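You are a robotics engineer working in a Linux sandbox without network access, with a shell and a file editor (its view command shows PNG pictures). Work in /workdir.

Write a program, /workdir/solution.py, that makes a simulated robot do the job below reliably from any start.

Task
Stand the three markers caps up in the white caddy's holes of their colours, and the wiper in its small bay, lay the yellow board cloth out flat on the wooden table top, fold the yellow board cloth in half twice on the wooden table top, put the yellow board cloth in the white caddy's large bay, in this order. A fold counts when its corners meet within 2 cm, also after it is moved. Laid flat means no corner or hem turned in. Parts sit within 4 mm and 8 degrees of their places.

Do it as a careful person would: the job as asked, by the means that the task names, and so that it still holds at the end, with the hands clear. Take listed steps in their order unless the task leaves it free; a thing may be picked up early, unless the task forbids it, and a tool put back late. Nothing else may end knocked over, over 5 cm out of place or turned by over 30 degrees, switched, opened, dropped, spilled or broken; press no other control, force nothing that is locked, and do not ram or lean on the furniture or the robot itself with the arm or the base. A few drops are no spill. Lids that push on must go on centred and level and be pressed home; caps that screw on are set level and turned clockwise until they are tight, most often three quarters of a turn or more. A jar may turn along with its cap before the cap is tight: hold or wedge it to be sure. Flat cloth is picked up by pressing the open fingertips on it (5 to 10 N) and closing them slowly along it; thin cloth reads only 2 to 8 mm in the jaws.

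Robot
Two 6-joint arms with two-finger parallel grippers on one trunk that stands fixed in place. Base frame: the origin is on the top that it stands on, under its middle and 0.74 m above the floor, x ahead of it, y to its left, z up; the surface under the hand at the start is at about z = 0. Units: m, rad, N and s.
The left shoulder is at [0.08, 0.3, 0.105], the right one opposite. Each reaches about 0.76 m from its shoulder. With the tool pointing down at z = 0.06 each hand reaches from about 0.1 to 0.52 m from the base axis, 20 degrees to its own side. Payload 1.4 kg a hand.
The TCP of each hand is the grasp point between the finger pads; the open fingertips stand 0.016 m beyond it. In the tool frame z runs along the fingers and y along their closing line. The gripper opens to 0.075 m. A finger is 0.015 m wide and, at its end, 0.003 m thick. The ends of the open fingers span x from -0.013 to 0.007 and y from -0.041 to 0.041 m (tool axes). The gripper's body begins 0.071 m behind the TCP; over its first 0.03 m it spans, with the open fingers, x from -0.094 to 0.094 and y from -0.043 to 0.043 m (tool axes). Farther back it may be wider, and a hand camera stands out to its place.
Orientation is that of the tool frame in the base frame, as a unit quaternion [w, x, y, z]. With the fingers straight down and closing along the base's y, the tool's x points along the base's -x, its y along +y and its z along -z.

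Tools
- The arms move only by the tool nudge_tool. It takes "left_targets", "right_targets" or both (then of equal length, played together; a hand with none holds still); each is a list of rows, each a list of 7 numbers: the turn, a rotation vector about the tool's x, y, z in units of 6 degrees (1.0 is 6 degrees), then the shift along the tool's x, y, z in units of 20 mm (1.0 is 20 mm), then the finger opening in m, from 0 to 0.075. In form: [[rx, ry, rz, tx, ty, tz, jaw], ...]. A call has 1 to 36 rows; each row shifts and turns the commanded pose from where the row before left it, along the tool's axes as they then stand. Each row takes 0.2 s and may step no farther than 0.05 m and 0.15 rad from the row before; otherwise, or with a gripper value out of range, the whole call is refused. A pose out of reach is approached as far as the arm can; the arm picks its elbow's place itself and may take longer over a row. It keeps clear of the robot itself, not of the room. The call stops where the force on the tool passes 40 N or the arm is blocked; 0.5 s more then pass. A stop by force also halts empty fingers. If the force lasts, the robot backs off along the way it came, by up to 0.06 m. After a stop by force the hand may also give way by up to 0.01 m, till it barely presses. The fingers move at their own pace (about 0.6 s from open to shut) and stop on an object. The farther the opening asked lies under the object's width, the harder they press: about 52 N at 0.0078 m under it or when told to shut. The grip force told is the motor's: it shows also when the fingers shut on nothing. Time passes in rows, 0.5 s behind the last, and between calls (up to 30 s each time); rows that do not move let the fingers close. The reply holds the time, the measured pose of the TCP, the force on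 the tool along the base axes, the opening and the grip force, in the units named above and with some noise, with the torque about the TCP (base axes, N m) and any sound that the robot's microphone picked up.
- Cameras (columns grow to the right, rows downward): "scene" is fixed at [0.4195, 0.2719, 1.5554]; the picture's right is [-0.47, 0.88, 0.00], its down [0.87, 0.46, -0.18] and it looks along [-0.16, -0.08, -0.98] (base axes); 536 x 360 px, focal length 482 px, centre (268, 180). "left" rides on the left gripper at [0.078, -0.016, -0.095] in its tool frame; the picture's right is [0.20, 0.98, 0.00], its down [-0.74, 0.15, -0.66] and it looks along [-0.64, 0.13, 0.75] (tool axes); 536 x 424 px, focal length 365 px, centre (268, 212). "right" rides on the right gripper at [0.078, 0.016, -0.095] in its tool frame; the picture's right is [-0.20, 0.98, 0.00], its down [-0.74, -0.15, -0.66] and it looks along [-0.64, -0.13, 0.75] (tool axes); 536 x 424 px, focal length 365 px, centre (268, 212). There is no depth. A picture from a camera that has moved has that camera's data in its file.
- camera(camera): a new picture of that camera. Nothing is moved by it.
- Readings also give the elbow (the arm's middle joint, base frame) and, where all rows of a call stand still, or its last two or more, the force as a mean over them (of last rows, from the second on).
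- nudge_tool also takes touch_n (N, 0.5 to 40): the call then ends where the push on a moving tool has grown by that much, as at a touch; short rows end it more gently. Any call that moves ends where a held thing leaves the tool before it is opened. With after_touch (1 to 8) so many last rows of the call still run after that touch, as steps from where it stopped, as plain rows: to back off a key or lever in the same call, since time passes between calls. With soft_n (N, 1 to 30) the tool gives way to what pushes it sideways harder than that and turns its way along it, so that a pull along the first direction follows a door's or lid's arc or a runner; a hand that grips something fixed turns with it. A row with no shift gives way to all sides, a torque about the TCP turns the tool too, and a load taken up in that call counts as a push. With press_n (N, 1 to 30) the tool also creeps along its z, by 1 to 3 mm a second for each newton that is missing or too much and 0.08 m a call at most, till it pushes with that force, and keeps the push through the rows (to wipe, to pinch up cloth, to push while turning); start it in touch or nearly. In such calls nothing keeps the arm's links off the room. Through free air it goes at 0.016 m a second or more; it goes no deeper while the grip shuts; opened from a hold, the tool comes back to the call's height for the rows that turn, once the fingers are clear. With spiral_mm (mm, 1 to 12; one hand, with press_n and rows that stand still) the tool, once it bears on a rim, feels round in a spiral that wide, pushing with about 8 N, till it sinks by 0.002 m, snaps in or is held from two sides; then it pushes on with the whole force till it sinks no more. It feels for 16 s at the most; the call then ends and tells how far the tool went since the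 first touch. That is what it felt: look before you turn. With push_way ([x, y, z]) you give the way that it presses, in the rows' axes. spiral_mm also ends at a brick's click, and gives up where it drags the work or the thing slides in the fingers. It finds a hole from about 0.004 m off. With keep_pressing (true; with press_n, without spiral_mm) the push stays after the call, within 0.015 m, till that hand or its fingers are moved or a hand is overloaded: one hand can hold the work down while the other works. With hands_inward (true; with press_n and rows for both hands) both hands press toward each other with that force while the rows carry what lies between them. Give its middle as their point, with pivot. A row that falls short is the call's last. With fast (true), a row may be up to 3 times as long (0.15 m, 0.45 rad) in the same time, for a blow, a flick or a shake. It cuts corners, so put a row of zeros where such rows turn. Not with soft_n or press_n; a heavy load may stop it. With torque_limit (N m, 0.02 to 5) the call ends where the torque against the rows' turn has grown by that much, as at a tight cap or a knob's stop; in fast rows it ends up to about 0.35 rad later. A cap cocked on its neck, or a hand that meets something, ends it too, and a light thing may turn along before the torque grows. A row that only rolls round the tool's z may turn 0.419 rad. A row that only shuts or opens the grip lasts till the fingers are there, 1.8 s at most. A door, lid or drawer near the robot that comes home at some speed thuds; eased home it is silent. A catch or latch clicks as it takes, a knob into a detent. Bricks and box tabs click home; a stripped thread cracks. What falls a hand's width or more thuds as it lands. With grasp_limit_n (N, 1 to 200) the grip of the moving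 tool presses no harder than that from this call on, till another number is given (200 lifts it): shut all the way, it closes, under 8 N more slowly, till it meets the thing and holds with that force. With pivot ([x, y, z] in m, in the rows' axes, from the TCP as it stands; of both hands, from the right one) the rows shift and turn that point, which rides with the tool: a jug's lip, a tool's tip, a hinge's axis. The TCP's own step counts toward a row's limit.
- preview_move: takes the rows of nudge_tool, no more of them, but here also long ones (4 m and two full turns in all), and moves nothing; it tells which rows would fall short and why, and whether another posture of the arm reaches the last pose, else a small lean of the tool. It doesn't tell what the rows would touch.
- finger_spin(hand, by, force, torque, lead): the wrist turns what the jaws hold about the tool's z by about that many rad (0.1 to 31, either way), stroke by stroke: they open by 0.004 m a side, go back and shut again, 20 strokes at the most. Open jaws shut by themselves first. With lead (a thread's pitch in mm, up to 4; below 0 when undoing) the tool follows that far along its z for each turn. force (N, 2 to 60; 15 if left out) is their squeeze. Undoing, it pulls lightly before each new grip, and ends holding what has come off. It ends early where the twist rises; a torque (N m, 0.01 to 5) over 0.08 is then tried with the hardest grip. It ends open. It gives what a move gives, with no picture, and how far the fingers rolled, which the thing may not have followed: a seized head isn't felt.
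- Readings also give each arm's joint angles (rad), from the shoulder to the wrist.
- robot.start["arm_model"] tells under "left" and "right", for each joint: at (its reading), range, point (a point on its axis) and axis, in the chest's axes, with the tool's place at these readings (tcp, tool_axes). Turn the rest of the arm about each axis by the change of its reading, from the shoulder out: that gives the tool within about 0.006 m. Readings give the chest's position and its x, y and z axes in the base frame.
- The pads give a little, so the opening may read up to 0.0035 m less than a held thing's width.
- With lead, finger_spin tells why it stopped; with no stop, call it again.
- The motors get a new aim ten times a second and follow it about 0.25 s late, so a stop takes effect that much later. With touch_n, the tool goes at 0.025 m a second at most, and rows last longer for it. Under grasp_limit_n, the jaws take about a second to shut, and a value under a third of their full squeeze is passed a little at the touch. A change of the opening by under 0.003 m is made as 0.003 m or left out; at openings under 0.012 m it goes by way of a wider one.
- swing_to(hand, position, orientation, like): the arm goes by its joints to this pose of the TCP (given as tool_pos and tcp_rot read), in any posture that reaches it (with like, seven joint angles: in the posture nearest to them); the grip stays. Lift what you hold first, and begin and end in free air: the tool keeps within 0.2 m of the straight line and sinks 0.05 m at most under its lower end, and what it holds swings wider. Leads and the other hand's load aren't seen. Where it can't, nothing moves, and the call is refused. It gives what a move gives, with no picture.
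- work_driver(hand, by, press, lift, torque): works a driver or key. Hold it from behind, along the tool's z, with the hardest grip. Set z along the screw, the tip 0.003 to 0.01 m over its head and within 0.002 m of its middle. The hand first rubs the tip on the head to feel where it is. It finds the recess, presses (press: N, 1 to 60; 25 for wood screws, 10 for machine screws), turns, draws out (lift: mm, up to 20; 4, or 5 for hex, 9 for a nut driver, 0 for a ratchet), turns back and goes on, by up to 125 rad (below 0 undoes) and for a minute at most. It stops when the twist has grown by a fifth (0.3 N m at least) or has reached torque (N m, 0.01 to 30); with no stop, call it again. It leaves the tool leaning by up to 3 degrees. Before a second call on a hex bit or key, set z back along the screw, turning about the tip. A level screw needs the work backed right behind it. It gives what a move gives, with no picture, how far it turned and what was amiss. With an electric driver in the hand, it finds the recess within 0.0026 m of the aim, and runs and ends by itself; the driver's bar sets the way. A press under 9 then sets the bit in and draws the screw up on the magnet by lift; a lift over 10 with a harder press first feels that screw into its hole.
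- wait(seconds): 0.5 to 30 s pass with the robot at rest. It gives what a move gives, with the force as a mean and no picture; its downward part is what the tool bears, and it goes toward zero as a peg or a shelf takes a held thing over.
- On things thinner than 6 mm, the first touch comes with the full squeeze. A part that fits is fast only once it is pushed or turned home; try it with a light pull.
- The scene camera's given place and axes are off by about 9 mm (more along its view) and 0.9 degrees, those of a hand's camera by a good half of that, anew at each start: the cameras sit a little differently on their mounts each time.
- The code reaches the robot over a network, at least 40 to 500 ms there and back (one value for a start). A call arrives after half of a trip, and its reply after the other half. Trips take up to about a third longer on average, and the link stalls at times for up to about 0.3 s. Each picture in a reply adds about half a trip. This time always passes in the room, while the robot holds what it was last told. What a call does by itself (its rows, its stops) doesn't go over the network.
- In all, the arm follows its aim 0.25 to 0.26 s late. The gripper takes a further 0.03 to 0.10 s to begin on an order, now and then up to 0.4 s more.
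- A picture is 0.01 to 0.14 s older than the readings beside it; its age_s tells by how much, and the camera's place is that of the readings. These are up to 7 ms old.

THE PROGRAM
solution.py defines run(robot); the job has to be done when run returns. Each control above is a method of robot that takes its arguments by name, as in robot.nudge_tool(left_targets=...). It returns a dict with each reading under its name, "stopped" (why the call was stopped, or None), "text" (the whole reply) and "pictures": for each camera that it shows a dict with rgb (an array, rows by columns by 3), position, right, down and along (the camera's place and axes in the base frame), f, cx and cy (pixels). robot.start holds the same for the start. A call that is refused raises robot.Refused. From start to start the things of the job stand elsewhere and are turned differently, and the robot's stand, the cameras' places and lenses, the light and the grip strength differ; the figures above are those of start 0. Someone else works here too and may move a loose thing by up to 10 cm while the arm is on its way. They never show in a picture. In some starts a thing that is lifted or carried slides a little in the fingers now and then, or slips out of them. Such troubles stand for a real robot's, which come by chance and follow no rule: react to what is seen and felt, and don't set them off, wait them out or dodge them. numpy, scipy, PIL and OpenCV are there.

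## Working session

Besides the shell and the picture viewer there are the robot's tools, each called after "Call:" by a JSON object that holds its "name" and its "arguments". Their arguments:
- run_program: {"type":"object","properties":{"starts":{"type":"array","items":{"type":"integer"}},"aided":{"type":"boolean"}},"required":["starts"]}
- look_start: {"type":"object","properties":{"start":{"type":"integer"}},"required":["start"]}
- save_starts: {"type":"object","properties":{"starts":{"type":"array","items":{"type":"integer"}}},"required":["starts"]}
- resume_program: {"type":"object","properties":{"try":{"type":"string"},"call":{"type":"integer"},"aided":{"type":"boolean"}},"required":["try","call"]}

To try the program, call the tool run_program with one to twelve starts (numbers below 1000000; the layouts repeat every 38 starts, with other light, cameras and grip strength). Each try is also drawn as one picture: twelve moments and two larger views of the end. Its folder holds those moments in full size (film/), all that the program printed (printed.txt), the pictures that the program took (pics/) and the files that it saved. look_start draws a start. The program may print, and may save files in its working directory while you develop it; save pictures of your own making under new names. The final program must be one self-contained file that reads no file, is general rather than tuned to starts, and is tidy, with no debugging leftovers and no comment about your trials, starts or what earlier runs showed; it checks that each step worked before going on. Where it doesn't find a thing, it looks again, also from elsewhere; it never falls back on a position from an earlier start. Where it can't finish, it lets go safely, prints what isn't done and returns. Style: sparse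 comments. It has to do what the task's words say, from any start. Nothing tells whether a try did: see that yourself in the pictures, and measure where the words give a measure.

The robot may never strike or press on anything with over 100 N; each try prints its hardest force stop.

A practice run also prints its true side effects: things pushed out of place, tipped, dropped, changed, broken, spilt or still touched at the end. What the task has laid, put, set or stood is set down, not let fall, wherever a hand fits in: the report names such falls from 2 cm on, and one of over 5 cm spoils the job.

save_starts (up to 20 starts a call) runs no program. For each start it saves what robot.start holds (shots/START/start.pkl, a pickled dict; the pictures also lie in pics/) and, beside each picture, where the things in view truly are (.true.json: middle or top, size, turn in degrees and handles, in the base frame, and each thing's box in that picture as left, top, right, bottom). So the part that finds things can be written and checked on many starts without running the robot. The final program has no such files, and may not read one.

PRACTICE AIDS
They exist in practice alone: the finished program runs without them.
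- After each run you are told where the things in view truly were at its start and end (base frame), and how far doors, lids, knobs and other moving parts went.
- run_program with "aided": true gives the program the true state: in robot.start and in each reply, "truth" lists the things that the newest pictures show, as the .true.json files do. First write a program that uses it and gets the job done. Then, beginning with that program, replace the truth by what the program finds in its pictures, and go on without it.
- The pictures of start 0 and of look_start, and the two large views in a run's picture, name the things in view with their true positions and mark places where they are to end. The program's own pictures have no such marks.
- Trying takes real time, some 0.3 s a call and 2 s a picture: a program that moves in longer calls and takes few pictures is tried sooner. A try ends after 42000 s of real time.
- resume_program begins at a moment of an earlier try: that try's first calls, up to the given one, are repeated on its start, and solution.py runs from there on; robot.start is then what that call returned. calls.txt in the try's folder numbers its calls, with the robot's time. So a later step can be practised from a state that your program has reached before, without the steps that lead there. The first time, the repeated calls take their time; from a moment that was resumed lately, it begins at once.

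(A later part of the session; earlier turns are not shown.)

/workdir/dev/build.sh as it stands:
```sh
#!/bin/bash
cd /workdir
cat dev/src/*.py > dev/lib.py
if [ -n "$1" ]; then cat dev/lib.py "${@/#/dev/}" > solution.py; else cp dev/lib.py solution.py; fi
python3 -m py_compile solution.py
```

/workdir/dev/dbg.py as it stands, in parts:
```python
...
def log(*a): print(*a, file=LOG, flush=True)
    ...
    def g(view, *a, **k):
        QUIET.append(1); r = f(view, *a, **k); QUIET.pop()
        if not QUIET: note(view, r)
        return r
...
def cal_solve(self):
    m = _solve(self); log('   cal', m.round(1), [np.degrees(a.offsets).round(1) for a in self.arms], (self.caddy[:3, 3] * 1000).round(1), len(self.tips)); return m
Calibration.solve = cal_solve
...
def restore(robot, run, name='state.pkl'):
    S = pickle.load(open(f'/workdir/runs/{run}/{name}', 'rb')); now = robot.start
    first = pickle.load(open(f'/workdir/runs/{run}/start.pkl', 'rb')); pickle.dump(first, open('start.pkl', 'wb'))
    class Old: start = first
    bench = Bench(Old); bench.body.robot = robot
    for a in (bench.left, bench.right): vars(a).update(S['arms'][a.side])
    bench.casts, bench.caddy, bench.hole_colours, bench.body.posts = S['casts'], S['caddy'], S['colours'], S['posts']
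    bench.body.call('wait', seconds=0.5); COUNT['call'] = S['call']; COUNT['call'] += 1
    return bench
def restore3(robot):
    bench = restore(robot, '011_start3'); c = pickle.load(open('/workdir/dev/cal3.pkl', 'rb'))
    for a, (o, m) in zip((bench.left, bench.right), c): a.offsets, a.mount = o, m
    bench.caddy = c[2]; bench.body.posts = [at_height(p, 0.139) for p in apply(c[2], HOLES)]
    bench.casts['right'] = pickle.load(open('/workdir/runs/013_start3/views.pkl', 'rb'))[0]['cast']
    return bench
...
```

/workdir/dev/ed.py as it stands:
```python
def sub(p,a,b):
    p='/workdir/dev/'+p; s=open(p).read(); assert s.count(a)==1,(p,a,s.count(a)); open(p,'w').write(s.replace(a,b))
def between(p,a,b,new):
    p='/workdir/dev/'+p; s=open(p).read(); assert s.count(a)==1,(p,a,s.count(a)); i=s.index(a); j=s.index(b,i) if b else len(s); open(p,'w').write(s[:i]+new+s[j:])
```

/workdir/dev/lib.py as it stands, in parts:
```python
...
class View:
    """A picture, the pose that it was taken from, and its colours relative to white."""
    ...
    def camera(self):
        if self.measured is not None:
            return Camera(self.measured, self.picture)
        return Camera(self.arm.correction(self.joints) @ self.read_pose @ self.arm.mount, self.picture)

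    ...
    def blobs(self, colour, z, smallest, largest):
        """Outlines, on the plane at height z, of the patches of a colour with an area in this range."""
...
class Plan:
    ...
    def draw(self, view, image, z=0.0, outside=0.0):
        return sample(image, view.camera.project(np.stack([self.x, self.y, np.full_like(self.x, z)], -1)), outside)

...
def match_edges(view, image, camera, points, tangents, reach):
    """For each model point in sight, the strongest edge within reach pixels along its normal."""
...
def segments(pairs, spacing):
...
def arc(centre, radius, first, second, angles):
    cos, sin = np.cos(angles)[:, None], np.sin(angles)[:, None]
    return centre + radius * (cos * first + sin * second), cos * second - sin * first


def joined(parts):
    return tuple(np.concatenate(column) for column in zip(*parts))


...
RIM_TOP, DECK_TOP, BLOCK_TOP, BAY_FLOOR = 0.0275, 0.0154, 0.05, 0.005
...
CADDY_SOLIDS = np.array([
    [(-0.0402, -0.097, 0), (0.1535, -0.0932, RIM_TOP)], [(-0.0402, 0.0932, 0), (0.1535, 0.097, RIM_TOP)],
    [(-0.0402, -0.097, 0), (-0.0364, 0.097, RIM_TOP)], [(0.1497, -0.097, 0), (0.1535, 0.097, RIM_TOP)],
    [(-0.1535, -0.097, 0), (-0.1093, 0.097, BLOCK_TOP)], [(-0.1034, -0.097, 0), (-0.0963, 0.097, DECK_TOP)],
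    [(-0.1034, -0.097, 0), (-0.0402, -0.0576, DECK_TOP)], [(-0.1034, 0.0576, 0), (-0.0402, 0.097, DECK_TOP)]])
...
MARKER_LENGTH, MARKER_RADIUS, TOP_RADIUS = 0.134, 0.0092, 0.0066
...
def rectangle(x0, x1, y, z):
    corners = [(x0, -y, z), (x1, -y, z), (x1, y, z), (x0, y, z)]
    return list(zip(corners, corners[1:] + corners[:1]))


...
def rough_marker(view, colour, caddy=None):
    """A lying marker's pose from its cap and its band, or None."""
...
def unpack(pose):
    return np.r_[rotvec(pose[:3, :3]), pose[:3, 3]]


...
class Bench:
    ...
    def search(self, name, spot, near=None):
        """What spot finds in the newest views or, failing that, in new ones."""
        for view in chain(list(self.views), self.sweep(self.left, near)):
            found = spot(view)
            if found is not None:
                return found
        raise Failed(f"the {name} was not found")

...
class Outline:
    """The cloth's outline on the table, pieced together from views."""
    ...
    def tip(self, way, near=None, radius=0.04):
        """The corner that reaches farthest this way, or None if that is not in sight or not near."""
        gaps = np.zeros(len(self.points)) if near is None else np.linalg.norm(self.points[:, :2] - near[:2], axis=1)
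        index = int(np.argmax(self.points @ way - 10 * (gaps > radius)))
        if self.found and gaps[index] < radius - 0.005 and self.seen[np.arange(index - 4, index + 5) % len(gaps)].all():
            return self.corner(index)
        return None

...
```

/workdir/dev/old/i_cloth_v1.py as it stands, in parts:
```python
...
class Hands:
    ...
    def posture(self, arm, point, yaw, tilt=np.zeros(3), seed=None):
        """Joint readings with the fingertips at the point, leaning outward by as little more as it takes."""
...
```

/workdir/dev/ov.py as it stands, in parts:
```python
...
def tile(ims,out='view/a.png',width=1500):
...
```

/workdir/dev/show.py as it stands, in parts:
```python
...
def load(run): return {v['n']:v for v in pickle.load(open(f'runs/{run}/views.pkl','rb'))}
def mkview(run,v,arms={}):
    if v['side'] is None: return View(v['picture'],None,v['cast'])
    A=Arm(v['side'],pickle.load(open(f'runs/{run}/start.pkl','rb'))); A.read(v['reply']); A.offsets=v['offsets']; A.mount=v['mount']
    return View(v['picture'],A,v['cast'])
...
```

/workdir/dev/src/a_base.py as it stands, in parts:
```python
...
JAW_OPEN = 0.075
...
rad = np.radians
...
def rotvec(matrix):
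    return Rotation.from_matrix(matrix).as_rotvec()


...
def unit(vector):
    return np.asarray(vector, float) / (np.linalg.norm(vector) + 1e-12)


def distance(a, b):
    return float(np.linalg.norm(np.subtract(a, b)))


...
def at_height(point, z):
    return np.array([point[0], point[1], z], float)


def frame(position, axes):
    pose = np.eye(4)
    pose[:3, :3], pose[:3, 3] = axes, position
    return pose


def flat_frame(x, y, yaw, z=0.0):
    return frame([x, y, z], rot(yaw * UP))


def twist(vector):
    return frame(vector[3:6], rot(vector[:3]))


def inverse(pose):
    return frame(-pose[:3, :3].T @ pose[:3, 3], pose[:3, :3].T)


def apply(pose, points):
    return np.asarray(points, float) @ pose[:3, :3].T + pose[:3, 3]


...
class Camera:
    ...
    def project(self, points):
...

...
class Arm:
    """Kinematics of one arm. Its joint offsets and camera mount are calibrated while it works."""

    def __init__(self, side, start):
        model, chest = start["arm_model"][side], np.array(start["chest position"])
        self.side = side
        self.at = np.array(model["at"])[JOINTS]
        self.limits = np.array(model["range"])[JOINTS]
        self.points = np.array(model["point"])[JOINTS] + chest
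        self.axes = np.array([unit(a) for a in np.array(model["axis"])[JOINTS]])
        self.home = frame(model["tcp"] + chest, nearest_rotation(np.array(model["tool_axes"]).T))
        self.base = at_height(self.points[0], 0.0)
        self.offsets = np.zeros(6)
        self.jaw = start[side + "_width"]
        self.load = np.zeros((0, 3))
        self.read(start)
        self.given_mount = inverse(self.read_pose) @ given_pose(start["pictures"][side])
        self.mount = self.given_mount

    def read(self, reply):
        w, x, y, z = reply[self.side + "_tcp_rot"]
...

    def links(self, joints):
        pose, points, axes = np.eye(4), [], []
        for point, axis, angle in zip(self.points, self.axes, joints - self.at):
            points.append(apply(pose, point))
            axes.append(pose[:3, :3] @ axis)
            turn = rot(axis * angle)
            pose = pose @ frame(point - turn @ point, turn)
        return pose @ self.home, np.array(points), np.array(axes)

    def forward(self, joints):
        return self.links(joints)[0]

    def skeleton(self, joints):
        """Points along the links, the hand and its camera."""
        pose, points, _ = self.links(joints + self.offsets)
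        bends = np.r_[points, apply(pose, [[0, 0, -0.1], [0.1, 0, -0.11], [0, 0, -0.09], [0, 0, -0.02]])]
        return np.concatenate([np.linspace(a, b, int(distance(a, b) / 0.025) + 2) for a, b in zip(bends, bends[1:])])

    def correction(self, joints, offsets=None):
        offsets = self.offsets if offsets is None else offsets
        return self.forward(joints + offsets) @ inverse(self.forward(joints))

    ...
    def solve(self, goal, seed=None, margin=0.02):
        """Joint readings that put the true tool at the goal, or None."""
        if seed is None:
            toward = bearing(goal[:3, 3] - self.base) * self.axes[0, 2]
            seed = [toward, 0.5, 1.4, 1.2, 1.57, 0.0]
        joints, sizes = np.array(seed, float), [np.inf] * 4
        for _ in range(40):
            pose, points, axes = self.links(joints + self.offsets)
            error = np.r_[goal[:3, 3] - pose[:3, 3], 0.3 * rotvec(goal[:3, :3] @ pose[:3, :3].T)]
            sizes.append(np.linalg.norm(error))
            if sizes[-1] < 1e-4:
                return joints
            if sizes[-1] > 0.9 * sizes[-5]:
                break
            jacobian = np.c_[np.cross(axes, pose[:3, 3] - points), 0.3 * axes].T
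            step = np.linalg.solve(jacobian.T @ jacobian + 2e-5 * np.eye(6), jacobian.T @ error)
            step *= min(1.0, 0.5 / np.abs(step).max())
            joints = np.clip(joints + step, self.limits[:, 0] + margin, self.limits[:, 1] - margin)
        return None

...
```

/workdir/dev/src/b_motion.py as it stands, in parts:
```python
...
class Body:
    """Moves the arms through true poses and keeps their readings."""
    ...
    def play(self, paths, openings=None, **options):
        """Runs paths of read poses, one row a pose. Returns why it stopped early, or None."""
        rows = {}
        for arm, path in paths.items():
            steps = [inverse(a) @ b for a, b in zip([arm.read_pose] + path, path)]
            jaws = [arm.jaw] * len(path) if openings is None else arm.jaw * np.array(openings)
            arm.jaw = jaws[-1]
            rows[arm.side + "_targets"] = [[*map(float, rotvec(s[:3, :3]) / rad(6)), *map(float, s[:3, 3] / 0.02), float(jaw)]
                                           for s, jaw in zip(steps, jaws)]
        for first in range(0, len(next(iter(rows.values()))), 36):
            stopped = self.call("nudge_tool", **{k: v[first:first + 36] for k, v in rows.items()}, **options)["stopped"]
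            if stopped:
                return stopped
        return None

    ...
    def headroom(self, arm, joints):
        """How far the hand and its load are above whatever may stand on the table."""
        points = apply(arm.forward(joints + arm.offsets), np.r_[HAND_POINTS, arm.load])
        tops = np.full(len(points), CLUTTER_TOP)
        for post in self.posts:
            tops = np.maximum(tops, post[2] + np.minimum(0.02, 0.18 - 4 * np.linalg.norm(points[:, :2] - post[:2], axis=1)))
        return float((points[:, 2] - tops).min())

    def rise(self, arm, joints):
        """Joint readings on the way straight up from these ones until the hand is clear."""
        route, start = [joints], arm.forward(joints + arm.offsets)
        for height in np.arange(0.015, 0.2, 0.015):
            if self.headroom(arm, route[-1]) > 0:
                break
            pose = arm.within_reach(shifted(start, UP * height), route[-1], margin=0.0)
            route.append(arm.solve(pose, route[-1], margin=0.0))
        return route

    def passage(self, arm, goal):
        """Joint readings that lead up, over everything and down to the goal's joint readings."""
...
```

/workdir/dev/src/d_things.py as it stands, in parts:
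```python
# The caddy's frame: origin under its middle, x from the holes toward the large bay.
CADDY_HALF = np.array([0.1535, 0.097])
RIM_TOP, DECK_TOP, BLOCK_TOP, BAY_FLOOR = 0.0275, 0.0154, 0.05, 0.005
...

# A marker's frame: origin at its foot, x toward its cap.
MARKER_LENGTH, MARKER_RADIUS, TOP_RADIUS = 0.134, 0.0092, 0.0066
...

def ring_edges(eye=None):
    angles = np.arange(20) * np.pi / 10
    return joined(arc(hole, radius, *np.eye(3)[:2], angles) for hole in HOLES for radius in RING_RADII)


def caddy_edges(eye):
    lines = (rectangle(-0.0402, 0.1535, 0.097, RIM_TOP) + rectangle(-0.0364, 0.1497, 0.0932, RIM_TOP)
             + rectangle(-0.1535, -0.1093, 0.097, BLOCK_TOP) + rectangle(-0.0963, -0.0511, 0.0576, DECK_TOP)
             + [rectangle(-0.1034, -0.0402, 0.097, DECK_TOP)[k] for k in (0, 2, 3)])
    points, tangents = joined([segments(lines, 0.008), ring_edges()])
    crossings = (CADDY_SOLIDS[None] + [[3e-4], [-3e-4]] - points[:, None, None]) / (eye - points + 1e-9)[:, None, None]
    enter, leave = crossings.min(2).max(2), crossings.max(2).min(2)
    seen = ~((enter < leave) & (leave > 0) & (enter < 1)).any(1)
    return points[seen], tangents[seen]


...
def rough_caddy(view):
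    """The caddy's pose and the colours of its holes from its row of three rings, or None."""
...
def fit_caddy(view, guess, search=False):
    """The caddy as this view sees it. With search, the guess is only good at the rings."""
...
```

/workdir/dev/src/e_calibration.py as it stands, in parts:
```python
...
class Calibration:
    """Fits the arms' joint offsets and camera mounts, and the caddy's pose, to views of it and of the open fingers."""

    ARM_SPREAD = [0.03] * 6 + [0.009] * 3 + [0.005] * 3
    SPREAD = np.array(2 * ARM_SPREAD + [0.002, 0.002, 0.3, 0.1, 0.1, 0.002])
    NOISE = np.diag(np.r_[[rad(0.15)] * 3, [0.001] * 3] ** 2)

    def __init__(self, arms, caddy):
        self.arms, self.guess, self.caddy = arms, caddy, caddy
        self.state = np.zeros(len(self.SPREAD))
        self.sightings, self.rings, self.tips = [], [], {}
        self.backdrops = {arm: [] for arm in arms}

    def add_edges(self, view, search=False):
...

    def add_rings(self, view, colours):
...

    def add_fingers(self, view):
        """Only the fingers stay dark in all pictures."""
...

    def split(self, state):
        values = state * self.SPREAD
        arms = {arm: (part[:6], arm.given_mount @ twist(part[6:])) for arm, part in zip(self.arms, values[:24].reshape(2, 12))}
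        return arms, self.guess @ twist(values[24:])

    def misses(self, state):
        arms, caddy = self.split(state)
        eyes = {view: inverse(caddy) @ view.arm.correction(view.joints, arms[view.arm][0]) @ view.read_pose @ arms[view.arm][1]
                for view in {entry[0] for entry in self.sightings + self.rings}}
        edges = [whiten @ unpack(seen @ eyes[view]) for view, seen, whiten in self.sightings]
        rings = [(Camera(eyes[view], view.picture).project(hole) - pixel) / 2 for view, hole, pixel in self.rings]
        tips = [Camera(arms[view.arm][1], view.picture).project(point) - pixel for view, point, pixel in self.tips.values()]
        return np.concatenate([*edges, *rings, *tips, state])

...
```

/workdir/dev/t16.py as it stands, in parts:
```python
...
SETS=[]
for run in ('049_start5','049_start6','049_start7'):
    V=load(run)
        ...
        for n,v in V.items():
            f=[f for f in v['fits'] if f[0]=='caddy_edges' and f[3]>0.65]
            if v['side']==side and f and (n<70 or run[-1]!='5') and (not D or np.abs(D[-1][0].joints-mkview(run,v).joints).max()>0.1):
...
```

```bash
cd /workdir; cat dev/ed.py
python3 - <<'EOF'
import sys; sys.path.insert(0,'dev'); from ed import *
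sub('src/a_base.py','self.offsets = np.zeros(6)','self.offsets = np.zeros(9)')
sub('src/a_base.py','"""Kinematics of one arm. Its joint offsets and camera mount are calibrated while it works."""','"""Kinematics of one arm. Its offsets (six of the joints, three of the base) and its camera mount get calibrated."""')
sub('src/a_base.py','''    def links(self, joints):
        pose, points, axes = np.eye(4), [], []
        for point, axis, angle in zip(self.points, self.axes, joints - self.at):''','''    def links(self, joints, offsets):
        pose, points, axes = frame(offsets[6:], np.eye(3)), [], []
        for point, axis, angle in zip(self.points, self.axes, joints + offsets[:6] - self.at):''')
sub('src/a_base.py','''    def forward(self, joints):
        return self.links(joints)[0]
''','''    def forward(self, joints):
        """The tool's pose as it is read at these joint readings."""
        return self.links(joints, np.zeros(9))[0]

    def true_pose(self, joints):
        return self.links(joints, self.offsets)[0]
''')
sub('src/a_base.py','pose, points, _ = self.links(joints + self.offsets)','pose, points, _ = self.links(joints, self.offsets)')
sub('src/a_base.py','''        offsets = self.offsets if offsets is None else offsets
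        return self.forward(joints + offsets) @ inverse(self.forward(joints))''','''        return self.links(joints, self.offsets if offsets is None else offsets)[0] @ inverse(self.forward(joints))''')
sub('src/a_base.py','pose, points, axes = self.links(joints + self.offsets)','pose, points, axes = self.links(joints, self.offsets)')
sub('src/b_motion.py','apply(arm.forward(joints + arm.offsets), np.r_','apply(arm.true_pose(joints), np.r_')
sub('src/b_motion.py','[joints], arm.forward(joints + arm.offsets)','[joints], arm.true_pose(joints)')
sub('src/b_motion.py','float(jaw)]','float(min(jaw, JAW_OPEN))]')
sub('show.py',"A.offsets=v['offsets']","A.offsets=np.r_[v['offsets'],0,0,0][:9]")
sub('dbg.py',"    for a in (bench.left, bench.right): vars(a).update(S['arms'][a.side])","    for a in (bench.left, bench.right): vars(a).update(S['arms'][a.side]); a.offsets = np.r_[a.offsets, 0, 0, 0][:9]")
sub('dbg.py',"a.offsets, a.mount = o, m","a.offsets, a.mount = np.r_[o, 0, 0, 0], m")
sub('dbg.py',"[np.degrees(a.offsets).round(1) for a in self.arms]","[np.degrees(a.offsets[:6]).round(1).tolist() for a in self.arms]")
EOF
grep -n "offsets" dev/src/*.py; dev/build.sh
cat > dev/t17.py <<'EOF'
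# refine the caddy's dimensions with true caddy pose
import sys; sys.path.insert(0,'dev'); from show import *
np.set_printoptions(linewidth=220, suppress=True, precision=2)
P0=dict(rim=RIM_TOP,deck=DECK_TOP,block=BLOCK_TOP,ring=BLOCK_TOP,a0=-0.0402,a1=0.1535,ay=0.097,b0=-0.0364,b1=0.1497,by=0.0932,c0=-0.1535,c1=-0.1093,cy=0.097,d0=-0.0963,d1=-0.0511,dy=0.0576,e0=-0.1034,ey=0.097,hx=-0.1314,hy=0.06,ro=0.0178,ri=0.0114)
names=list(P0); p0=np.array(list(P0.values()))
def edges(p):
    p=dict(zip(names,p)); g=lambda *k:[p[x] for x in k]
    lines=rectangle(*g('a0','a1','ay','rim'))+rectangle(*g('b0','b1','by','rim'))+rectangle(*g('c0','c1','cy','block'))+rectangle(*g('d0','d1','dy','deck'))+[rectangle(*g('e0','a0','ey','deck'))[k] for k in (0,2,3)]
    P=[];T=[];K=[]
    for k,(a,b) in enumerate(np.array(lines)):
        n=(20 if k<8 else 10); P.append(a+(b-a)*(np.arange(n)[:,None]+1)/(n+1)); T.append(np.tile(unit(b-a),(n,1))); K+=[k]*n
    for y in (-1,0,1):
        for j,r in enumerate(('ro','ri')):
            q,t=arc(np.array([p['hx'],y*p['hy'],p['ring']]),p[r],*np.eye(3)[:2],np.arange(20)*np.pi/10); P.append(q);T.append(t);K+=[19+j]*20
    return np.concatenate(P),np.concatenate(T),np.array(K)
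def visible(points,eye):
    c=(CADDY_SOLIDS[None]+[[1.5e-3],[-1.5e-3]]-points[:,None,None])/(eye-points+1e-9)[:,None,None]; en,le=c.min(2).max(2),c.max(2).min(2)
    return ~((en<le)&(le>0)&(en<1)).any(1)
SETS=[]
for run in ('049_start5','049_start6','049_start7'):
    V=load(run)
    for side in ('left','right'):
        D=[]
        for n,v in V.items():
            f=[f for f in v['fits'] if f[0]=='caddy_edges' and f[3]>0.65]
            if v['side']==side and f and n<(48 if run[-1]=='5' else 40):
                w=mkview(run,v); D.append([w,inverse(f[-1][2])@f[-1][1]])
        SETS.append(D)
true=flat_frame(0.3034,0.665,0)
def cam(w,x):
    A=w.arm; off=np.r_[x[:6]*[.01,.01,.015,.04,.04,.04],0,0,0]; off[6:]=A.home[:3,3]-A.links(A.at,off)[0][:3,3]+x[12:15]*.002
    return inverse(true)@A.correction(w.joints,off)@w.read_pose@A.given_mount@twist(x[6:12]*([.009]*3+[.005]*3))
N=np.array([rad(.15)]*3+[.001]*3); p=p0.copy(); X=[np.zeros(15) for _ in SETS]
for D,i in zip(SETS,range(9)):
    X[i]=least_squares(lambda x:np.r_[np.concatenate([unpack(inverse(e)@cam(w,x))/N/3 for w,e in D]),x],X[i]).x
    for d in D: d.append(unpack(inverse(cam(d[0],X[i]))@d[1])/N)
for it in range(6):
    P,T,K=edges(p); dP=[(edges(p+1e-4*e)[0]-P)/1e-4*1e-3 for e in np.eye(len(p))]
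    nv=sum(map(len,SETS)); n=len(p)+15*len(SETS)+6*nv; H=np.eye(n); H[:len(p),:len(p)]*=0.1; z=np.r_[(p-p0)*1000,np.concatenate(X),np.concatenate([d[2] for D in SETS for d in D])]; g=H@z; o=len(p)+15*len(SETS); stats=[]
    for i,D in enumerate(SETS):
        for d in D:
            w=d[0]; C=lambda x,y:Camera(cam(w,x)@twist(y*N),w.picture); c=C(X[i],d[2]); vis=visible(P,c.position)
            good,pix,nor,_=match_edges(w,w.log,c,P,T,3 if it<3 else 2); good&=vis
            f=lambda c,Q=P:((c.project(Q[good])-pix[good])*nor[good]).sum(1); r=f(c); J=np.zeros((len(r),n))
            for k in range(len(p)): J[:,k]=(f(c,P+dP[k]*.01)-r)/.01
            for k in range(15): J[:,len(p)+15*i+k]=(f(C(X[i]+np.eye(15)[k]*.01,d[2]))-r)/.01
            for k in range(6): J[:,o+k]=(f(C(X[i],d[2]+np.eye(6)[k]*.01))-r)/.01
            o+=6; W=1/(1+(r/.6)**2)/1.5**2; H+=J.T*W@J; g+=J.T*W@r; stats.append(np.c_[K[good],r])
    z=z-np.linalg.solve(H,g); p=p0+z[:len(p)]/1000; X=list(z[len(p):len(p)+15*len(SETS)].reshape(-1,15)); Y=z[len(p)+15*len(SETS):].reshape(-1,6)
    for d,y in zip([d for D in SETS for d in D],Y): d[2]=y
    S=np.concatenate(stats); print(it,'inliers',(np.abs(S[:,1])<.9).sum(),len(S),'view rms',Y.std(0))
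print({k:round(v*1000,1) for k,v in zip(names,p)}); print(((p-p0)*1000).round(1))
print([(int(k),(S[:,0]==k).sum(),round(float(np.mean(np.abs(S[S[:,0]==k,1])<.9)),2)) for k in range(21)])
for x in X: print(np.degrees(x[:6]*[.01,.01,.015,.04,.04,.04]).round(1),x[6:].round(1))
EOF
time python3 dev/t17.py
```

```text
def sub(p,a,b):
    p='/workdir/dev/'+p; s=open(p).read(); assert s.count(a)==1,(p,a,s.count(a)); open(p,'w').write(s.replace(a,b))
def between(p,a,b,new):
    p='/workdir/dev/'+p; s=open(p).read(); assert s.count(a)==1,(p,a,s.count(a)); i=s.index(a); j=s.index(b,i) if b else len(s); open(p,'w').write(s[:i]+new+s[j:])
dev/src/a_base.py:122:    """Kinematics of one arm. Its offsets (six of the joints, three of the base) and its camera mount get calibrated."""
dev/src/a_base.py:133:        self.offsets = np.zeros(9)
dev/src/a_base.py:146:    def links(self, joints, offsets):
dev/src/a_base.py:147:        pose, points, axes = frame(offsets[6:], np.eye(3)), [], []
dev/src/a_base.py:148:        for point, axis, angle in zip(self.points, self.axes, joints + offsets[:6] - self.at):
dev/src/a_base.py:160:        return self.links(joints, self.offsets)[0]
dev/src/a_base.py:164:        pose, points, _ = self.links(joints, self.offsets)
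dev/src/a_base.py:168:    def correction(self, joints, offsets=None):
dev/src/a_base.py:169:        return self.links(joints, self.offsets if offsets is None else offsets)[0] @ inverse(self.forward(joints))
dev/src/a_base.py:186:            pose, points, axes = self.links(joints, self.offsets)
dev/src/e_calibration.py:8:    """Fits the arms' joint offsets and camera mounts, and the caddy's pose, to views of it and of the open fingers."""
dev/src/e_calibration.py:63:            arm.offsets, arm.mount = arms[arm]
dev/src/h_outline.py:64:        offsets = self.points[self.seen] - at_height(near, 0)
dev/src/h_outline.py:65:        along = offsets[(np.abs(offsets @ np.cross(UP, inward)) < 0.012) & (np.abs(offsets @ inward) < radius)] @ inward
0 inliers 7316 10020 view rms [0.78 0.53 0.64 0.39 0.62 0.42]
1 inliers 7500 10040 view rms [0.68 0.47 0.54 0.37 0.57 0.36]
2 inliers 7559 10039 view rms [0.65 0.46 0.51 0.36 0.56 0.35]
3 inliers 8108 10012 view rms [0.65 0.44 0.49 0.35 0.53 0.35]
4 inliers 8215 10014 view rms [0.65 0.44 0.49 0.36 0.53 0.35]
5 inliers 8296 10005 view rms [0.65 0.44 0.5  0.36 0.52 0.35]
{'rim': np.float64(28.2), 'deck': np.float64(16.9), 'block': np.float64(51.8), 'ring': np.float64(52.0), 'a0': np.float64(-39.0), 'a1': np.float64(153.9), 'ay': np.float64(97.1), 'b0': np.float64(-35.1), 'b1': np.float64(148.8), 'by': np.float64(93.2), 'c0': np.float64(-152.1), 'c1': np.float64(-107.6), 'cy': np.float64(97.4), 'd0': np.float64(-95.1), 'd1': np.float64(-50.4), 'dy': np.float64(57.5), 'e0': np.float64(-102.4), 'ey': np.float64(97.2), 'hx': np.float64(-129.9), 'hy': np.float64(60.1), 'ro': np.float64(17.5), 'ri': np.float64(11.5)}
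[ 0.7  1.5  1.8  2.   1.2  0.4  0.1  1.3 -0.9 -0.   1.4  1.7  0.4  1.2  0.7 -0.1  1.   0.2  1.5  0.1 -0.3  0.1]
[(0, np.int64(412), 0.96), (1, np.int64(458), 0.96), (2, np.int64(471), 0.96), (3, np.int64(541), 0.86), (4, np.int64(416), 0.45), (5, np.int64(459), 0.91), (6, np.int64(475), 0.62), (7, np.int64(542), 0.98), (8, np.int64(256), 0.99), (9, np.int64(273), 0.92), (10, np.int64(252), 1.0), (11, np.int64(261), 1.0), (12, np.int64(230), 0.99), (13, np.int64(283), 0.84), (14, np.int64(303), 0.97), (15, np.int64(214), 0.99), (16, np.int64(209), 1.0), (17, np.int64(272), 0.99), (18, np.int64(206), 0.95), (19, np.int64(1725), 0.94), (20, np.int64(1747), 0.47)]
[ 0.1 -0.1  0.1 -1.2 -0.6 -1.7] [-0.4 -0.1  0.3 -0.8  0.1 -0.3 -0.1 -0.3 -0.4]
[ 0.5  0.4  0.8  2.5  0.9 -2.7] [-0.3  0.  -0.3  0.1  0.2  0.6 -0.2  0.2  0.4]
[-0.4  0.2 -0.5 -3.3 -1.6  3.5] [-0.9  0.3 -0.7 -0.1 -0.  -0.1 -0.4 -1.6 -0.6]
[ 0.9  0.5  0.6  0.8  2.2 -1.4] [-0.5  0.3  0.1  0.2 -0.2  0.5 -0.6  0.3  0.3]
[-0.1  0.5 -0.3 -0.3 -1.6  1.5] [-0.1  0.1 -0.4  0.2  0.2  0.3 -0.4 -1.  -0.8]
[ 0.2  0.3  0.4  0.2  0.  -1.6] [-0.5  0.  -0.2 -0.   0.5 -1.  -0.2 -0.1 -0.1]
real	0m8.729s
user	0m12.761s
sys	0m0.465s
```

```bash
cd /workdir; python3 - <<'EOF'
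import sys; sys.path.insert(0,'dev'); from ed import *
f='src/d_things.py'
between(f,'CADDY_HALF = ','# A marker','''RIM_TOP, DECK_TOP, BLOCK_TOP, BAY_FLOOR = 0.0264, 0.0151, 0.05, 0.005
LARGE_BAY, BAY_HALF = np.array([0.0565, 0.0, BAY_FLOOR]), 0.093
SMALL_BAY = np.array([-0.0737, 0.0, BAY_FLOOR])
HOLES, RING_RADIUS = np.array([[-0.1308, y, BLOCK_TOP] for y in (-0.06, 0.0, 0.06)]), 0.0175
CADDY_SOLIDS = np.array([
    [(-0.04, -0.097, 0), (0.153, -0.0932, RIM_TOP)], [(-0.04, 0.0932, 0), (0.153, 0.097, RIM_TOP)],
    [(-0.04, -0.097, 0), (-0.036, 0.097, RIM_TOP)], [(0.148, -0.097, 0), (0.153, 0.097, RIM_TOP)],
    [(-0.153, -0.097, 0), (-0.1085, 0.097, BLOCK_TOP)], [(-0.1033, -0.097, 0), (-0.096, 0.097, DECK_TOP)],
    [(-0.1033, -0.097, 0), (-0.04, -0.0575, DECK_TOP)], [(-0.1033, 0.0575, 0), (-0.04, 0.097, DECK_TOP)]])

''')
between(f,'def ring_edges','    points, tangents = joined([segments(lines, 0.008)','''def ring_edges(eye=None):
    return joined(arc(hole, RING_RADIUS, *np.eye(3)[:2], np.arange(24) * np.pi / 12) for hole in HOLES)


def caddy_edges(eye):
    lines = (rectangle(-0.04, 0.153, 0.097, RIM_TOP) + rectangle(-0.036, 0.148, 0.0932, RIM_TOP)[1::2]
             + rectangle(-0.153, -0.1085, 0.097, BLOCK_TOP) + rectangle(-0.096, -0.0513, 0.0575, DECK_TOP)
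             + [rectangle(-0.1033, -0.04, 0.097, DECK_TOP)[k] for k in (0, 2, 3)])
''')
f='src/e_calibration.py'
sub(f,'''    ARM_SPREAD = [0.03] * 6 + [0.009] * 3 + [0.005] * 3
    SPREAD = np.array(2 * ARM_SPREAD + [0.002, 0.002, 0.3, 0.1, 0.1, 0.002])''','''    ARM_SPREAD = [0.008, 0.008, 0.012] + [0.04] * 3 + [0.002] * 3 + [0.007] * 3 + [0.004] * 3
    SPREAD = np.array(2 * ARM_SPREAD + [0.004, 0.004, 0.3, 0.1, 0.1, 0.002])''')
between(f,'        values = state * self.SPREAD','    def misses','''        values, arms = state * self.SPREAD, {}
        for arm, part in zip(self.arms, values[:-6].reshape(2, -1)):
            strayed = arm.links(arm.at, np.r_[part[:6], 0, 0, 0])[0][:3, 3] - arm.home[:3, 3]
            arms[arm] = np.r_[part[:6], part[6:9] - strayed], arm.given_mount @ twist(part[9:])
        return arms, self.guess @ twist(values[-6:])

''')
sub(f,'''    def split(self, state):
''','''    def split(self, state):
        """Whatever the offsets, the tool's position is about right in the rest posture."""
''')
EOF
grep -n "CADDY_HALF\|RING_RADII" dev/src/*.py; dev/build.sh
cat > dev/t18.py <<'EOF'
# replay the survey's calibration offline and compare with truth
import sys,re; sys.path.insert(0,'dev'); from show import *
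np.set_printoptions(linewidth=220, suppress=True, precision=1)
def recal(run,V):
    st=pickle.load(open(f'runs/{run}/start.pkl','rb')); arms={s:Arm(s,st) for s in ('left','right')}
    def view(n): v=V[n]; arms[v['side']].read(v['reply']); return View(v['picture'],arms[v['side']],v['cast'])
    end=int(re.search(r'== pick_marker call (\d+)',open(f'runs/{run}/log.txt').read())[1])
    ns=[n for n in V if n<=end and V[n]['side']]; cal=[n for n in ns if any(f[0]=='caddy_edges' for f in V[n]['fits'])]
    rough=[r for r in (rough_caddy(mkview(run,V[n])) for n in V if n<cal[0]) if r][0]
    C=Calibration(list(arms.values()),rough[0]); views=[]
    for side in arms:
        C.add_fingers(view([n for n in ns if V[n]['side']==side][0])); C.solve(); k=0
        for n in cal:
            if V[n]['side']==side:
                w=view(n); k+=1; views.append(w); C.add_fingers(w); C.add_rings(w,rough[1]); C.solve(); C.add_edges(w,search=k<3)
    C.solve(); C.sightings,C.rings=[],[]
    for w in views: C.add_edges(w)
    print(run,C.solve(),(C.caddy[:3,3]*1000),np.degrees(rotvec(C.caddy[:3,:3])),[np.degrees(a.offsets[:6]) for a in arms.values()],[round(fit_caddy(w,C.caddy).share,2) for w in views])
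    return arms,view,C
if __name__=='__main__':
  for run in sys.argv[1:]:
    V=load(run); arms,view,C=recal(run,V); errs={'left':[],'right':[]}
    for n,v in V.items():
        t=[t for t in v['truth'] or [] if 'cloth' in t['name']]
        if v['side'] and t and t[0]['lies_open']>0.9:
            w=view(n); o=Outline([w]); cs=np.array(t[0]['own_corners'])
            for c in cs:
                k=o.found and o.tip(unit(at_height(c-cs.mean(0),0)),c)
                if k and c[2]<0.004 and distance(w.camera.position,c)<0.35: errs[v['side']].append(np.r_[c[:2],(k.tip-c)[:2]]*1000)
    for s,e in errs.items():
        if e: print(s,np.round(e).astype(int).tolist()[:14])
    print([(n,round(fit_caddy(view(n),C.caddy).share,2)) for n,v in V.items() if n>48 and any(f[0]=='caddy_edges' for f in v['fits'])])
EOF
time python3 dev/t18.py 049_start5 049_start6 049_start7
```

```text
049_start5 [0.5 0.8 0.5 0.5 0.4 0.7 0.6 0.5 0.6 0.5] [303.4 665.7   2. ] [0.3 0.1 0.1] [array([-0.2, -0. , -0. , -1.3, -0.6, -1.7]), array([ 0.4,  0.3,  0.4,  2.8,  0.6, -2.6])] [0.94, 0.95, 0.85, 0.96, 0.97, 0.95, 0.97, 0.89, 0.9, 0.95]
[(54, 0.94), (57, 0.94), (62, 0.95), (65, 0.96), (67, 0.96), (86, 0.74), (102, 0.73)]
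049_start6 [0.8 0.8 0.5 0.5 0.5 0.7 0.6 0.6 0.7 0.7] [306.2 666.9   1.5] [ 0.2  0.3 -0.1] [array([-0.3,  0.4, -0.4, -3.4, -1.5,  3.6]), array([ 0.6,  0.8,  0.2,  0.9,  2. , -1.3])] [0.96, 0.97, 0.85, 0.95, 0.99, 0.96, 0.95, 0.9, 0.88, 0.94]
left [[189, 281, 4, -1], [450, 274, 0, 1], [179, -24, 4, 4], [450, 274, 0, 1], [450, 274, 3, -3], [179, -24, 4, 2], [463, 268, 0, 0], [463, 268, 1, -3], [459, 2, 6, 3], [186, 269, 5, 1], [471, 279, 1, 0], [471, 279, 2, -3], [458, -10, 9, 7], [183, 255, 4, 0]]
right [[179, -24, 4, 3], [179, -24, 4, 3], [177, -22, 4, 3], [459, 2, -3, 2], [177, -6, 4, 2], [458, -10, 1, 5], [182, -12, 3, 3], [465, -9, -1, 5]]
[(53, 0.88), (57, 0.86), (60, 0.88), (62, 0.87), (76, 0.86), (80, 0.85), (94, 0.57), (98, 0.53), (100, 0.58), (103, 0.57), (106, 0.55), (110, 0.66)]
049_start7 [0.7 0.8 0.4 0.8 0.3 1.  0.4 0.5 0.4 0.6] [303.8 665.7   1.9] [ 0.1  0.4 -0.1] [array([-0.2,  0.6, -0.1, -0.6, -1.4,  1.4]), array([ 0.1,  0.7,  0.2, -0. , -0.2, -1.5])] [0.99, 0.95, 0.82, 0.99, 0.94, 0.95, 0.96, 0.88, 0.88, 0.92]
[(56, 0.86), (61, 0.91), (64, 0.9), (77, 0.88), (81, 0.86), (84, 0.81), (98, 0.58), (102, 0.58), (105, 0.5), (108, 0.59), (111, 0.54), (114, 0.52), (117, 0.57), (120, 0.51), (123, 0.57), (127, 0.71)]
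real	0m41.335s
user	0m41.037s
sys	0m0.670s
```

```bash
cd /workdir; cat > dev/t19.py <<'EOF'
import sys; sys.path.insert(0,'dev'); from show import *
np.set_printoptions(linewidth=220, suppress=True, precision=3)
run='049_start5'; V=load(run); cad=flat_frame(.322,.658,0); ims=[]
for n,v in V.items():
    if n>70 and v['side']:
        w=mkview(run,v); t=[t for t in v['truth'] if 'green' in t['name']]
        if t and n not in (79,81,86,95,97,102):
            r=rough_marker(w,'green',cad); print(n,r is not None,[(b.centre[:2],round(b.area*1e4,1),b.cut) for b in w.blobs('green',MARKER_RADIUS,8e-5,3e-3)])
            if n>105 and len(ims)<3: ims.append(draw(v,1))
tile(ims,width=1700)
EOF
python3 dev/t19.py; sed -n '/^107 /,$p' runs/049_start5/log.txt | head -8
```

```text
71 False [(array([0.205, 0.66 ]), 2.9, True)]
73 False []
76 False [(array([0.354, 0.321]), 3.8, False)]
92 False []
108 False []
111 False [(array([0.354, 0.317]), 3.7, False)]
114 False [(array([0.357, 0.32 ]), 3.2, True)]
117 False [(array([0.189, 0.704]), 7.0, True)]
120 False [(array([0.218, 0.696]), 14.4, False)]
123 False [(array([0.206, 0.728]), 4.2, True)]
126 False [(array([0.285, 0.337]), 9.2, True)]
129 False []
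107 t201.4 l10 [254.6  71.5 120.7] w36.4 g0 f-2 roll0.4   
108 camera left
109 camera scene
110 t204.3 l6 [348.3 221.7 122.4] w36.4 g0 f0 roll0.2   
111 camera left
112 camera scene
113 t207.1 l6 [340.7 403.  124.6] w36.4 g0 f1 roll-0.3   
114 camera left
```

View /workdir/view/a.png

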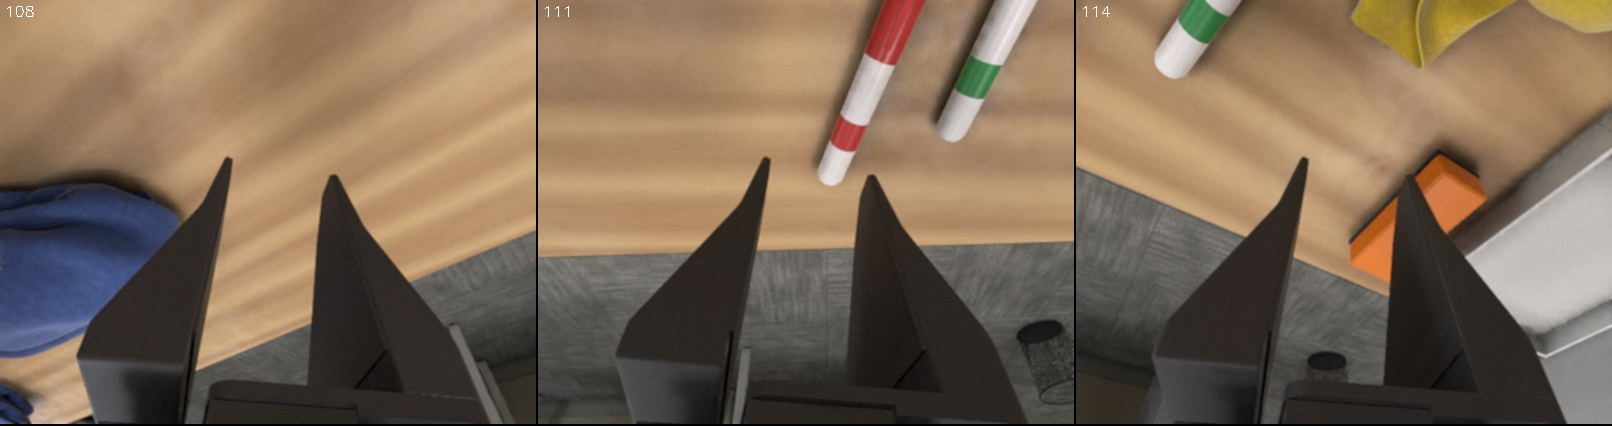

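```bash
cd /workdir; cat > dev/t20.py <<'EOF'
import sys; sys.path.insert(0,'dev'); from show import *
np.set_printoptions(linewidth=220, suppress=True, precision=0)
run='049_start5'; V=load(run); S=pickle.load(open(f'runs/{run}/state71.pkl','rb'))
class R: start=pickle.load(open(f'runs/{run}/start.pkl','rb'))
b=Body(R); A=b.left; vars(A).update(S['arms']['left']); A.offsets=np.r_[A.offsets,0,0,0]; b.posts=S['posts']; post=b.posts[0]; print(post*1000)
goal=mkview(run,V[73]).joints
H=np.array([(x,y,z) for x in np.linspace(-.094,.094,9) for y in (-.043,0,.043) for z in (-.071,-.101)]+[(x*(z-.016)/-.087,y,z) for x in(-.045,.008) for y in (-.03,.03) for z in np.linspace(-.071,.016,6)])
for j in [A.joints]+b.passage(A,goal):
    P=A.true_pose(j); Q=apply(P,H); d=np.hypot(np.linalg.norm(Q[:,:2]-post[:2],axis=1),np.maximum(Q[:,2]-post[2],0)); K=A.skeleton(j); e=np.hypot(np.linalg.norm(K[:,:2]-post[:2],axis=1),np.maximum(K[:,2]-post[2],0))
    print(np.degrees(j),P[:3,3]*1000,'hull',round(d.min()*1000),H[d.argmin()]*1000,'skel',round(e.min()*1000),'head',round(b.headroom(A,j)*1000),'lowest',round(Q[:,2].min()*1000),Q[Q[:,2].argmin()]*1000)
EOF
python3 dev/t20.py
```

```text
[193. 722. 139.]
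[-99.  33.  86.  65.  21.  90.] [182. 720. 169.] hull 38 [  0. -30.  16.] skel 47 head 3 lowest 105 [ 79. 751. 105.]
[-90.  29.  86.  66.  26.  85.] [245. 685. 181.] hull 36 [-36. -30. -54.] skel 71 head 17 lowest 121 [138. 658. 121.]
[-80.  25.  86.  66.  30.  79.] [299. 640. 191.] hull 26 [-94. -43. -71.] skel 95 head -2 lowest 136 [186. 644. 136.]
[-71.  22.  86.  67.  34.  74.] [342. 589. 199.] hull 80 [ -94.    0. -101.] skel 125 head 57 lowest 152 [231. 623. 152.]
[-62.  19.  86.  68.  39.  68.] [375. 534. 204.] hull 137 [ -94.   43. -101.] skel 174 head 72 lowest 167 [273. 597. 167.]
[-53.  16.  86.  69.  43.  63.] [397. 478. 207.] hull 186 [ -94.   43. -101.] skel 230 head 81 lowest 181 [310. 565. 181.]
[-44.  13.  86.  70.  47.  57.] [409. 423. 207.] hull 237 [ -94.   43. -101.] skel 287 head 79 lowest 179 [394. 411. 179.]
[-34.  11.  87.  71.  52.  52.] [413. 370. 205.] hull 288 [ -94.   43. -101.] skel 341 head 75 lowest 176 [396. 365. 176.]
[-25.  10.  87.  72.  56.  46.] [410. 320. 200.] hull 339 [ -94.   43. -101.] skel 391 head 70 lowest 170 [393. 322. 170.]
[-16.   9.  87.  72.  60.  41.] [401. 275. 193.] hull 390 [ -94.   43. -101.] skel 428 head 64 lowest 164 [386. 283. 164.]
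[-7.  9. 87. 73. 65. 35.] [387. 233. 184.] hull 440 [ -94.   43. -101.] skel 433 head 56 lowest 156 [375. 248. 156.]
[ 2.  9. 87. 74. 69. 30.] [370. 196. 174.] hull 485 [ -23.   43. -101.] skel 437 head 48 lowest 147 [362. 216. 147.]
[12. 10. 87. 75. 73. 24.] [349. 164. 163.] hull 511 [  70.   43. -101.] skel 441 head 39 lowest 138 [347. 187. 138.]
[21. 11. 87. 76. 78. 19.] [327. 135. 151.] hull 520 [  94.   43. -101.] skel 442 head 31 lowest 128 [331. 160. 128.]
[30. 12. 87. 77. 82. 13.] [302. 110. 140.] hull 530 [  94.   43. -101.] skel 442 head 23 lowest 120 [313. 135. 120.]
[39. 14. 87. 78. 86.  8.] [277.  89. 130.] hull 541 [ 94.  43. -71.] skel 442 head 16 lowest 112 [294. 112. 112.]
[48. 16. 88. 78. 91.  2.] [251.  71. 121.] hull 555 [ 94.  43. -71.] skel 442 head 10 lowest 105 [228.  51. 105.]
```

```bash
cd /workdir; grep -h '^201 \|^206 \|^212 ' runs/049_start7/log.txt | cut -c100-700; grep -h 'short' runs/049_start6/log.txt | cut -c1-420 | head; grep -n '^20[01]' runs/049_start7/calls.txt | cut -c1-300; sed -n '/^324 /,/^346 /p' runs/049_start6/log.txt | grep -v camera | cut -c1-330; python3 dev/tops.py 1.5 049_start7:140-200
```

```text
7.1   right hand out of reach, approached as far as the arm can: row 10 (row 10: the arm can't take that pose from this posture; short by 0.011 m and 0.017 rad)
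 as the arm can: row 2 (row 2: the arm would meet the other arm; short by 0.027 m and 0.07 rad)
ar as the arm can: row 1 (row 1: the arm would meet the other arm; short by 0.012 m and 0.017 rad)
176 t343.2 l12 [468.1 184.4  58.3] w74.9 g0 f-0 roll-3.9 r12 [200.3  66.1  84.7] w74.9 g0 f-3 roll-3.3   right hand out of reach, approached as far as the arm can: row 1 (row 1: the arm would meet the other arm; short by 0.005 m and 0.0 rad)
227 t441.8 l15 [387.7 145.8 137.1] w74.6 g0 f1 roll4.0   left hand out of reach, approached as far as the arm can: row 4 (row 4: the arm would meet the other arm; short by 0.003 m and 0.017 rad)
323 t656.8 l15 [347.5 132.7 139.8] w74.9 g0 f-1 roll1.4   left hand out of reach, approached as far as the arm can: row 11 (row 11: the arm would meet the other arm; short by 0.012 m and 0.087 rad)
325 t659.8 l10 [339.3 137.3 142.4] w27.8 g0 f-0 roll1.0 r10 [381.1 -44.  126.3] w28.1 g0 f0 roll-0.2   right hand out of reach, approached as far as the arm can: row 1 (row 1: the arm would meet the other arm; short by 0.011 m and 0.052 rad)
358 t715.1 l15 [327.2 141.5 144.3] w74.4 g0 f1 roll3.2   left hand out of reach, approached as far as the arm can: row 8 (row 8: the arm would meet the other arm; short by 0.013 m and 0.105 rad)
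559 t1123.8 l16 [350.9 131.6 139.6] w74.9 g0 f-1 roll1.2   left hand out of reach, approached as far as the arm can: row 12 (row 12: the arm would meet the other arm; short by 0.009 m and 0.07 rad)
200:200 389.1 s camera
201:201 392.6 s nudge_tool
  TRUTH measured [[[450, 274, 3], [461, -16, 6], [179, -24, 1], [164, 246, 5]], 0.95, 0.015]
  share 0.93
  quad 0.93 [[185, 243], [190, -32], [469, -32], [463, 255]] [276, 279, 287, 278] dents [6, 6, 6, 9] [1 0 0 1]
== fold_once call 324 18:30:45
== take_hem call 324 18:30:45
325 t659.8 l10 [339.3 137.3 142.4] w27.8 g0 f-0 roll1.0 r10 [381.1 -44.  126.3] w28.1 g0 f0 roll-0.2   right hand out of reach, approached as far as the arm can: row 1 (row 1: the arm would meet the other arm; short by 0.011 m and 0.052 rad)
  sight [186, 198, 0] False
  !! scoop the cloth has moved
== set_down call 326 18:30:53
327 t661.7 l1 [339.1 137.5 142.5] w39.8 g0 f-0 roll1.0 r1 [381.3 -43.9 126.4] w40.3 g0 f-0 roll-0.3   
328 t663.3 l3 [337.  140.4 190.2] w39.8 g0 f-1 roll4.1 r3 [379.1 -44.7 175. ] w40.3 g0 f4 roll-0.3   
329 t665.8 l8 [253.  229.1 127.8] w74.9 g0 f0 roll0.3 r8 [174.6 -42.7 126.6] w74.9 g0 f0 roll-0.4   
332 t670.6 l14 [387.5 235.  125.1] w74.9 g0 f-3 roll0.1 r14 [379.9 -43.8 126.3] w74.9 g0 f-4 roll-0.2   
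335 t673.4 l3 [417.3 158.6 126.7] w74.9 g0 f-2 roll-0.2   
337 t678.2 l15 [216.5 157.6 121.7] w74.9 g0 f0 roll0.6   
  TRUTH measured [[[450, 274, 3], [461, -16, 6], [179, -24, 1], [164, 246, 5]], 0.95, 0.015]
  share 0.93
  quad 0.93 [[184, 242], [189, -32], [469, -32], [464, 252]] [274, 279, 284, 280] dents [6, 6, 6, 10] [1 1 0 1]
== take_hem call 338 18:31:35
339 t683.0 l11 [454.4 206.9  49.2] w28.1 g0 f0 roll-3.7 r11 [466.8  12.1  48.8] w28.1 g0 f1 roll2.9   
  sight [465, 207, 0] [5, 0, 0]
  sight [468, 13, 0] [0, 0, 0]
342 t685.8 l4 [461.3 208.9  15. ] w28.1 g0 f3 roll-4.2 r4 [460.8   9.8  15.6] w28.1 g0 f3 roll4.1   
343 t687.1 l2 [461.2 208.9  15. ] w27.8 g0 f6 roll-4.1 r2 [460.6   9.9  15.1] w28.1 g0 f5 roll3.9 {'press_n': 7, 'push_way': [0.3255681544569934, -6.960077866874968e-18, 0.9455185755988426]}  
344 t689.3 l6 [463.7 206.6  17.1] w12.2 g0 f0 roll-2.5 r6 [463.3  14.2  16.3] w8.6 g0 f1 roll2.4 {'press_n': 7, 'push_way': [0.3255681544569934, -6.960077866874968e-18, 0.9455185755988426]} stopped in row 4 (left hand): the held thing left the tool; the comman 
345 t695.4 l2 [463.2 205.7  18.4] w1.8 g51 f9 roll-2.4 r2 [466.5  18.7  14.2] w0.0 g5 f8 roll0.7 {'press_n': 7, 'push_way': [0.3255681544569934, -6.960077866874968e-18, 0.9455185755988426]}  
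  !! scoop the fingers closed on nothing
== set_down call 345 18:32:49
346 t696.7 l1 [465.2 206.   14.9] w39.8 g0 f6 roll-1.8 r1 [472.2  22.5  14.5] w39.8 g0 f6 roll-0.7   
```

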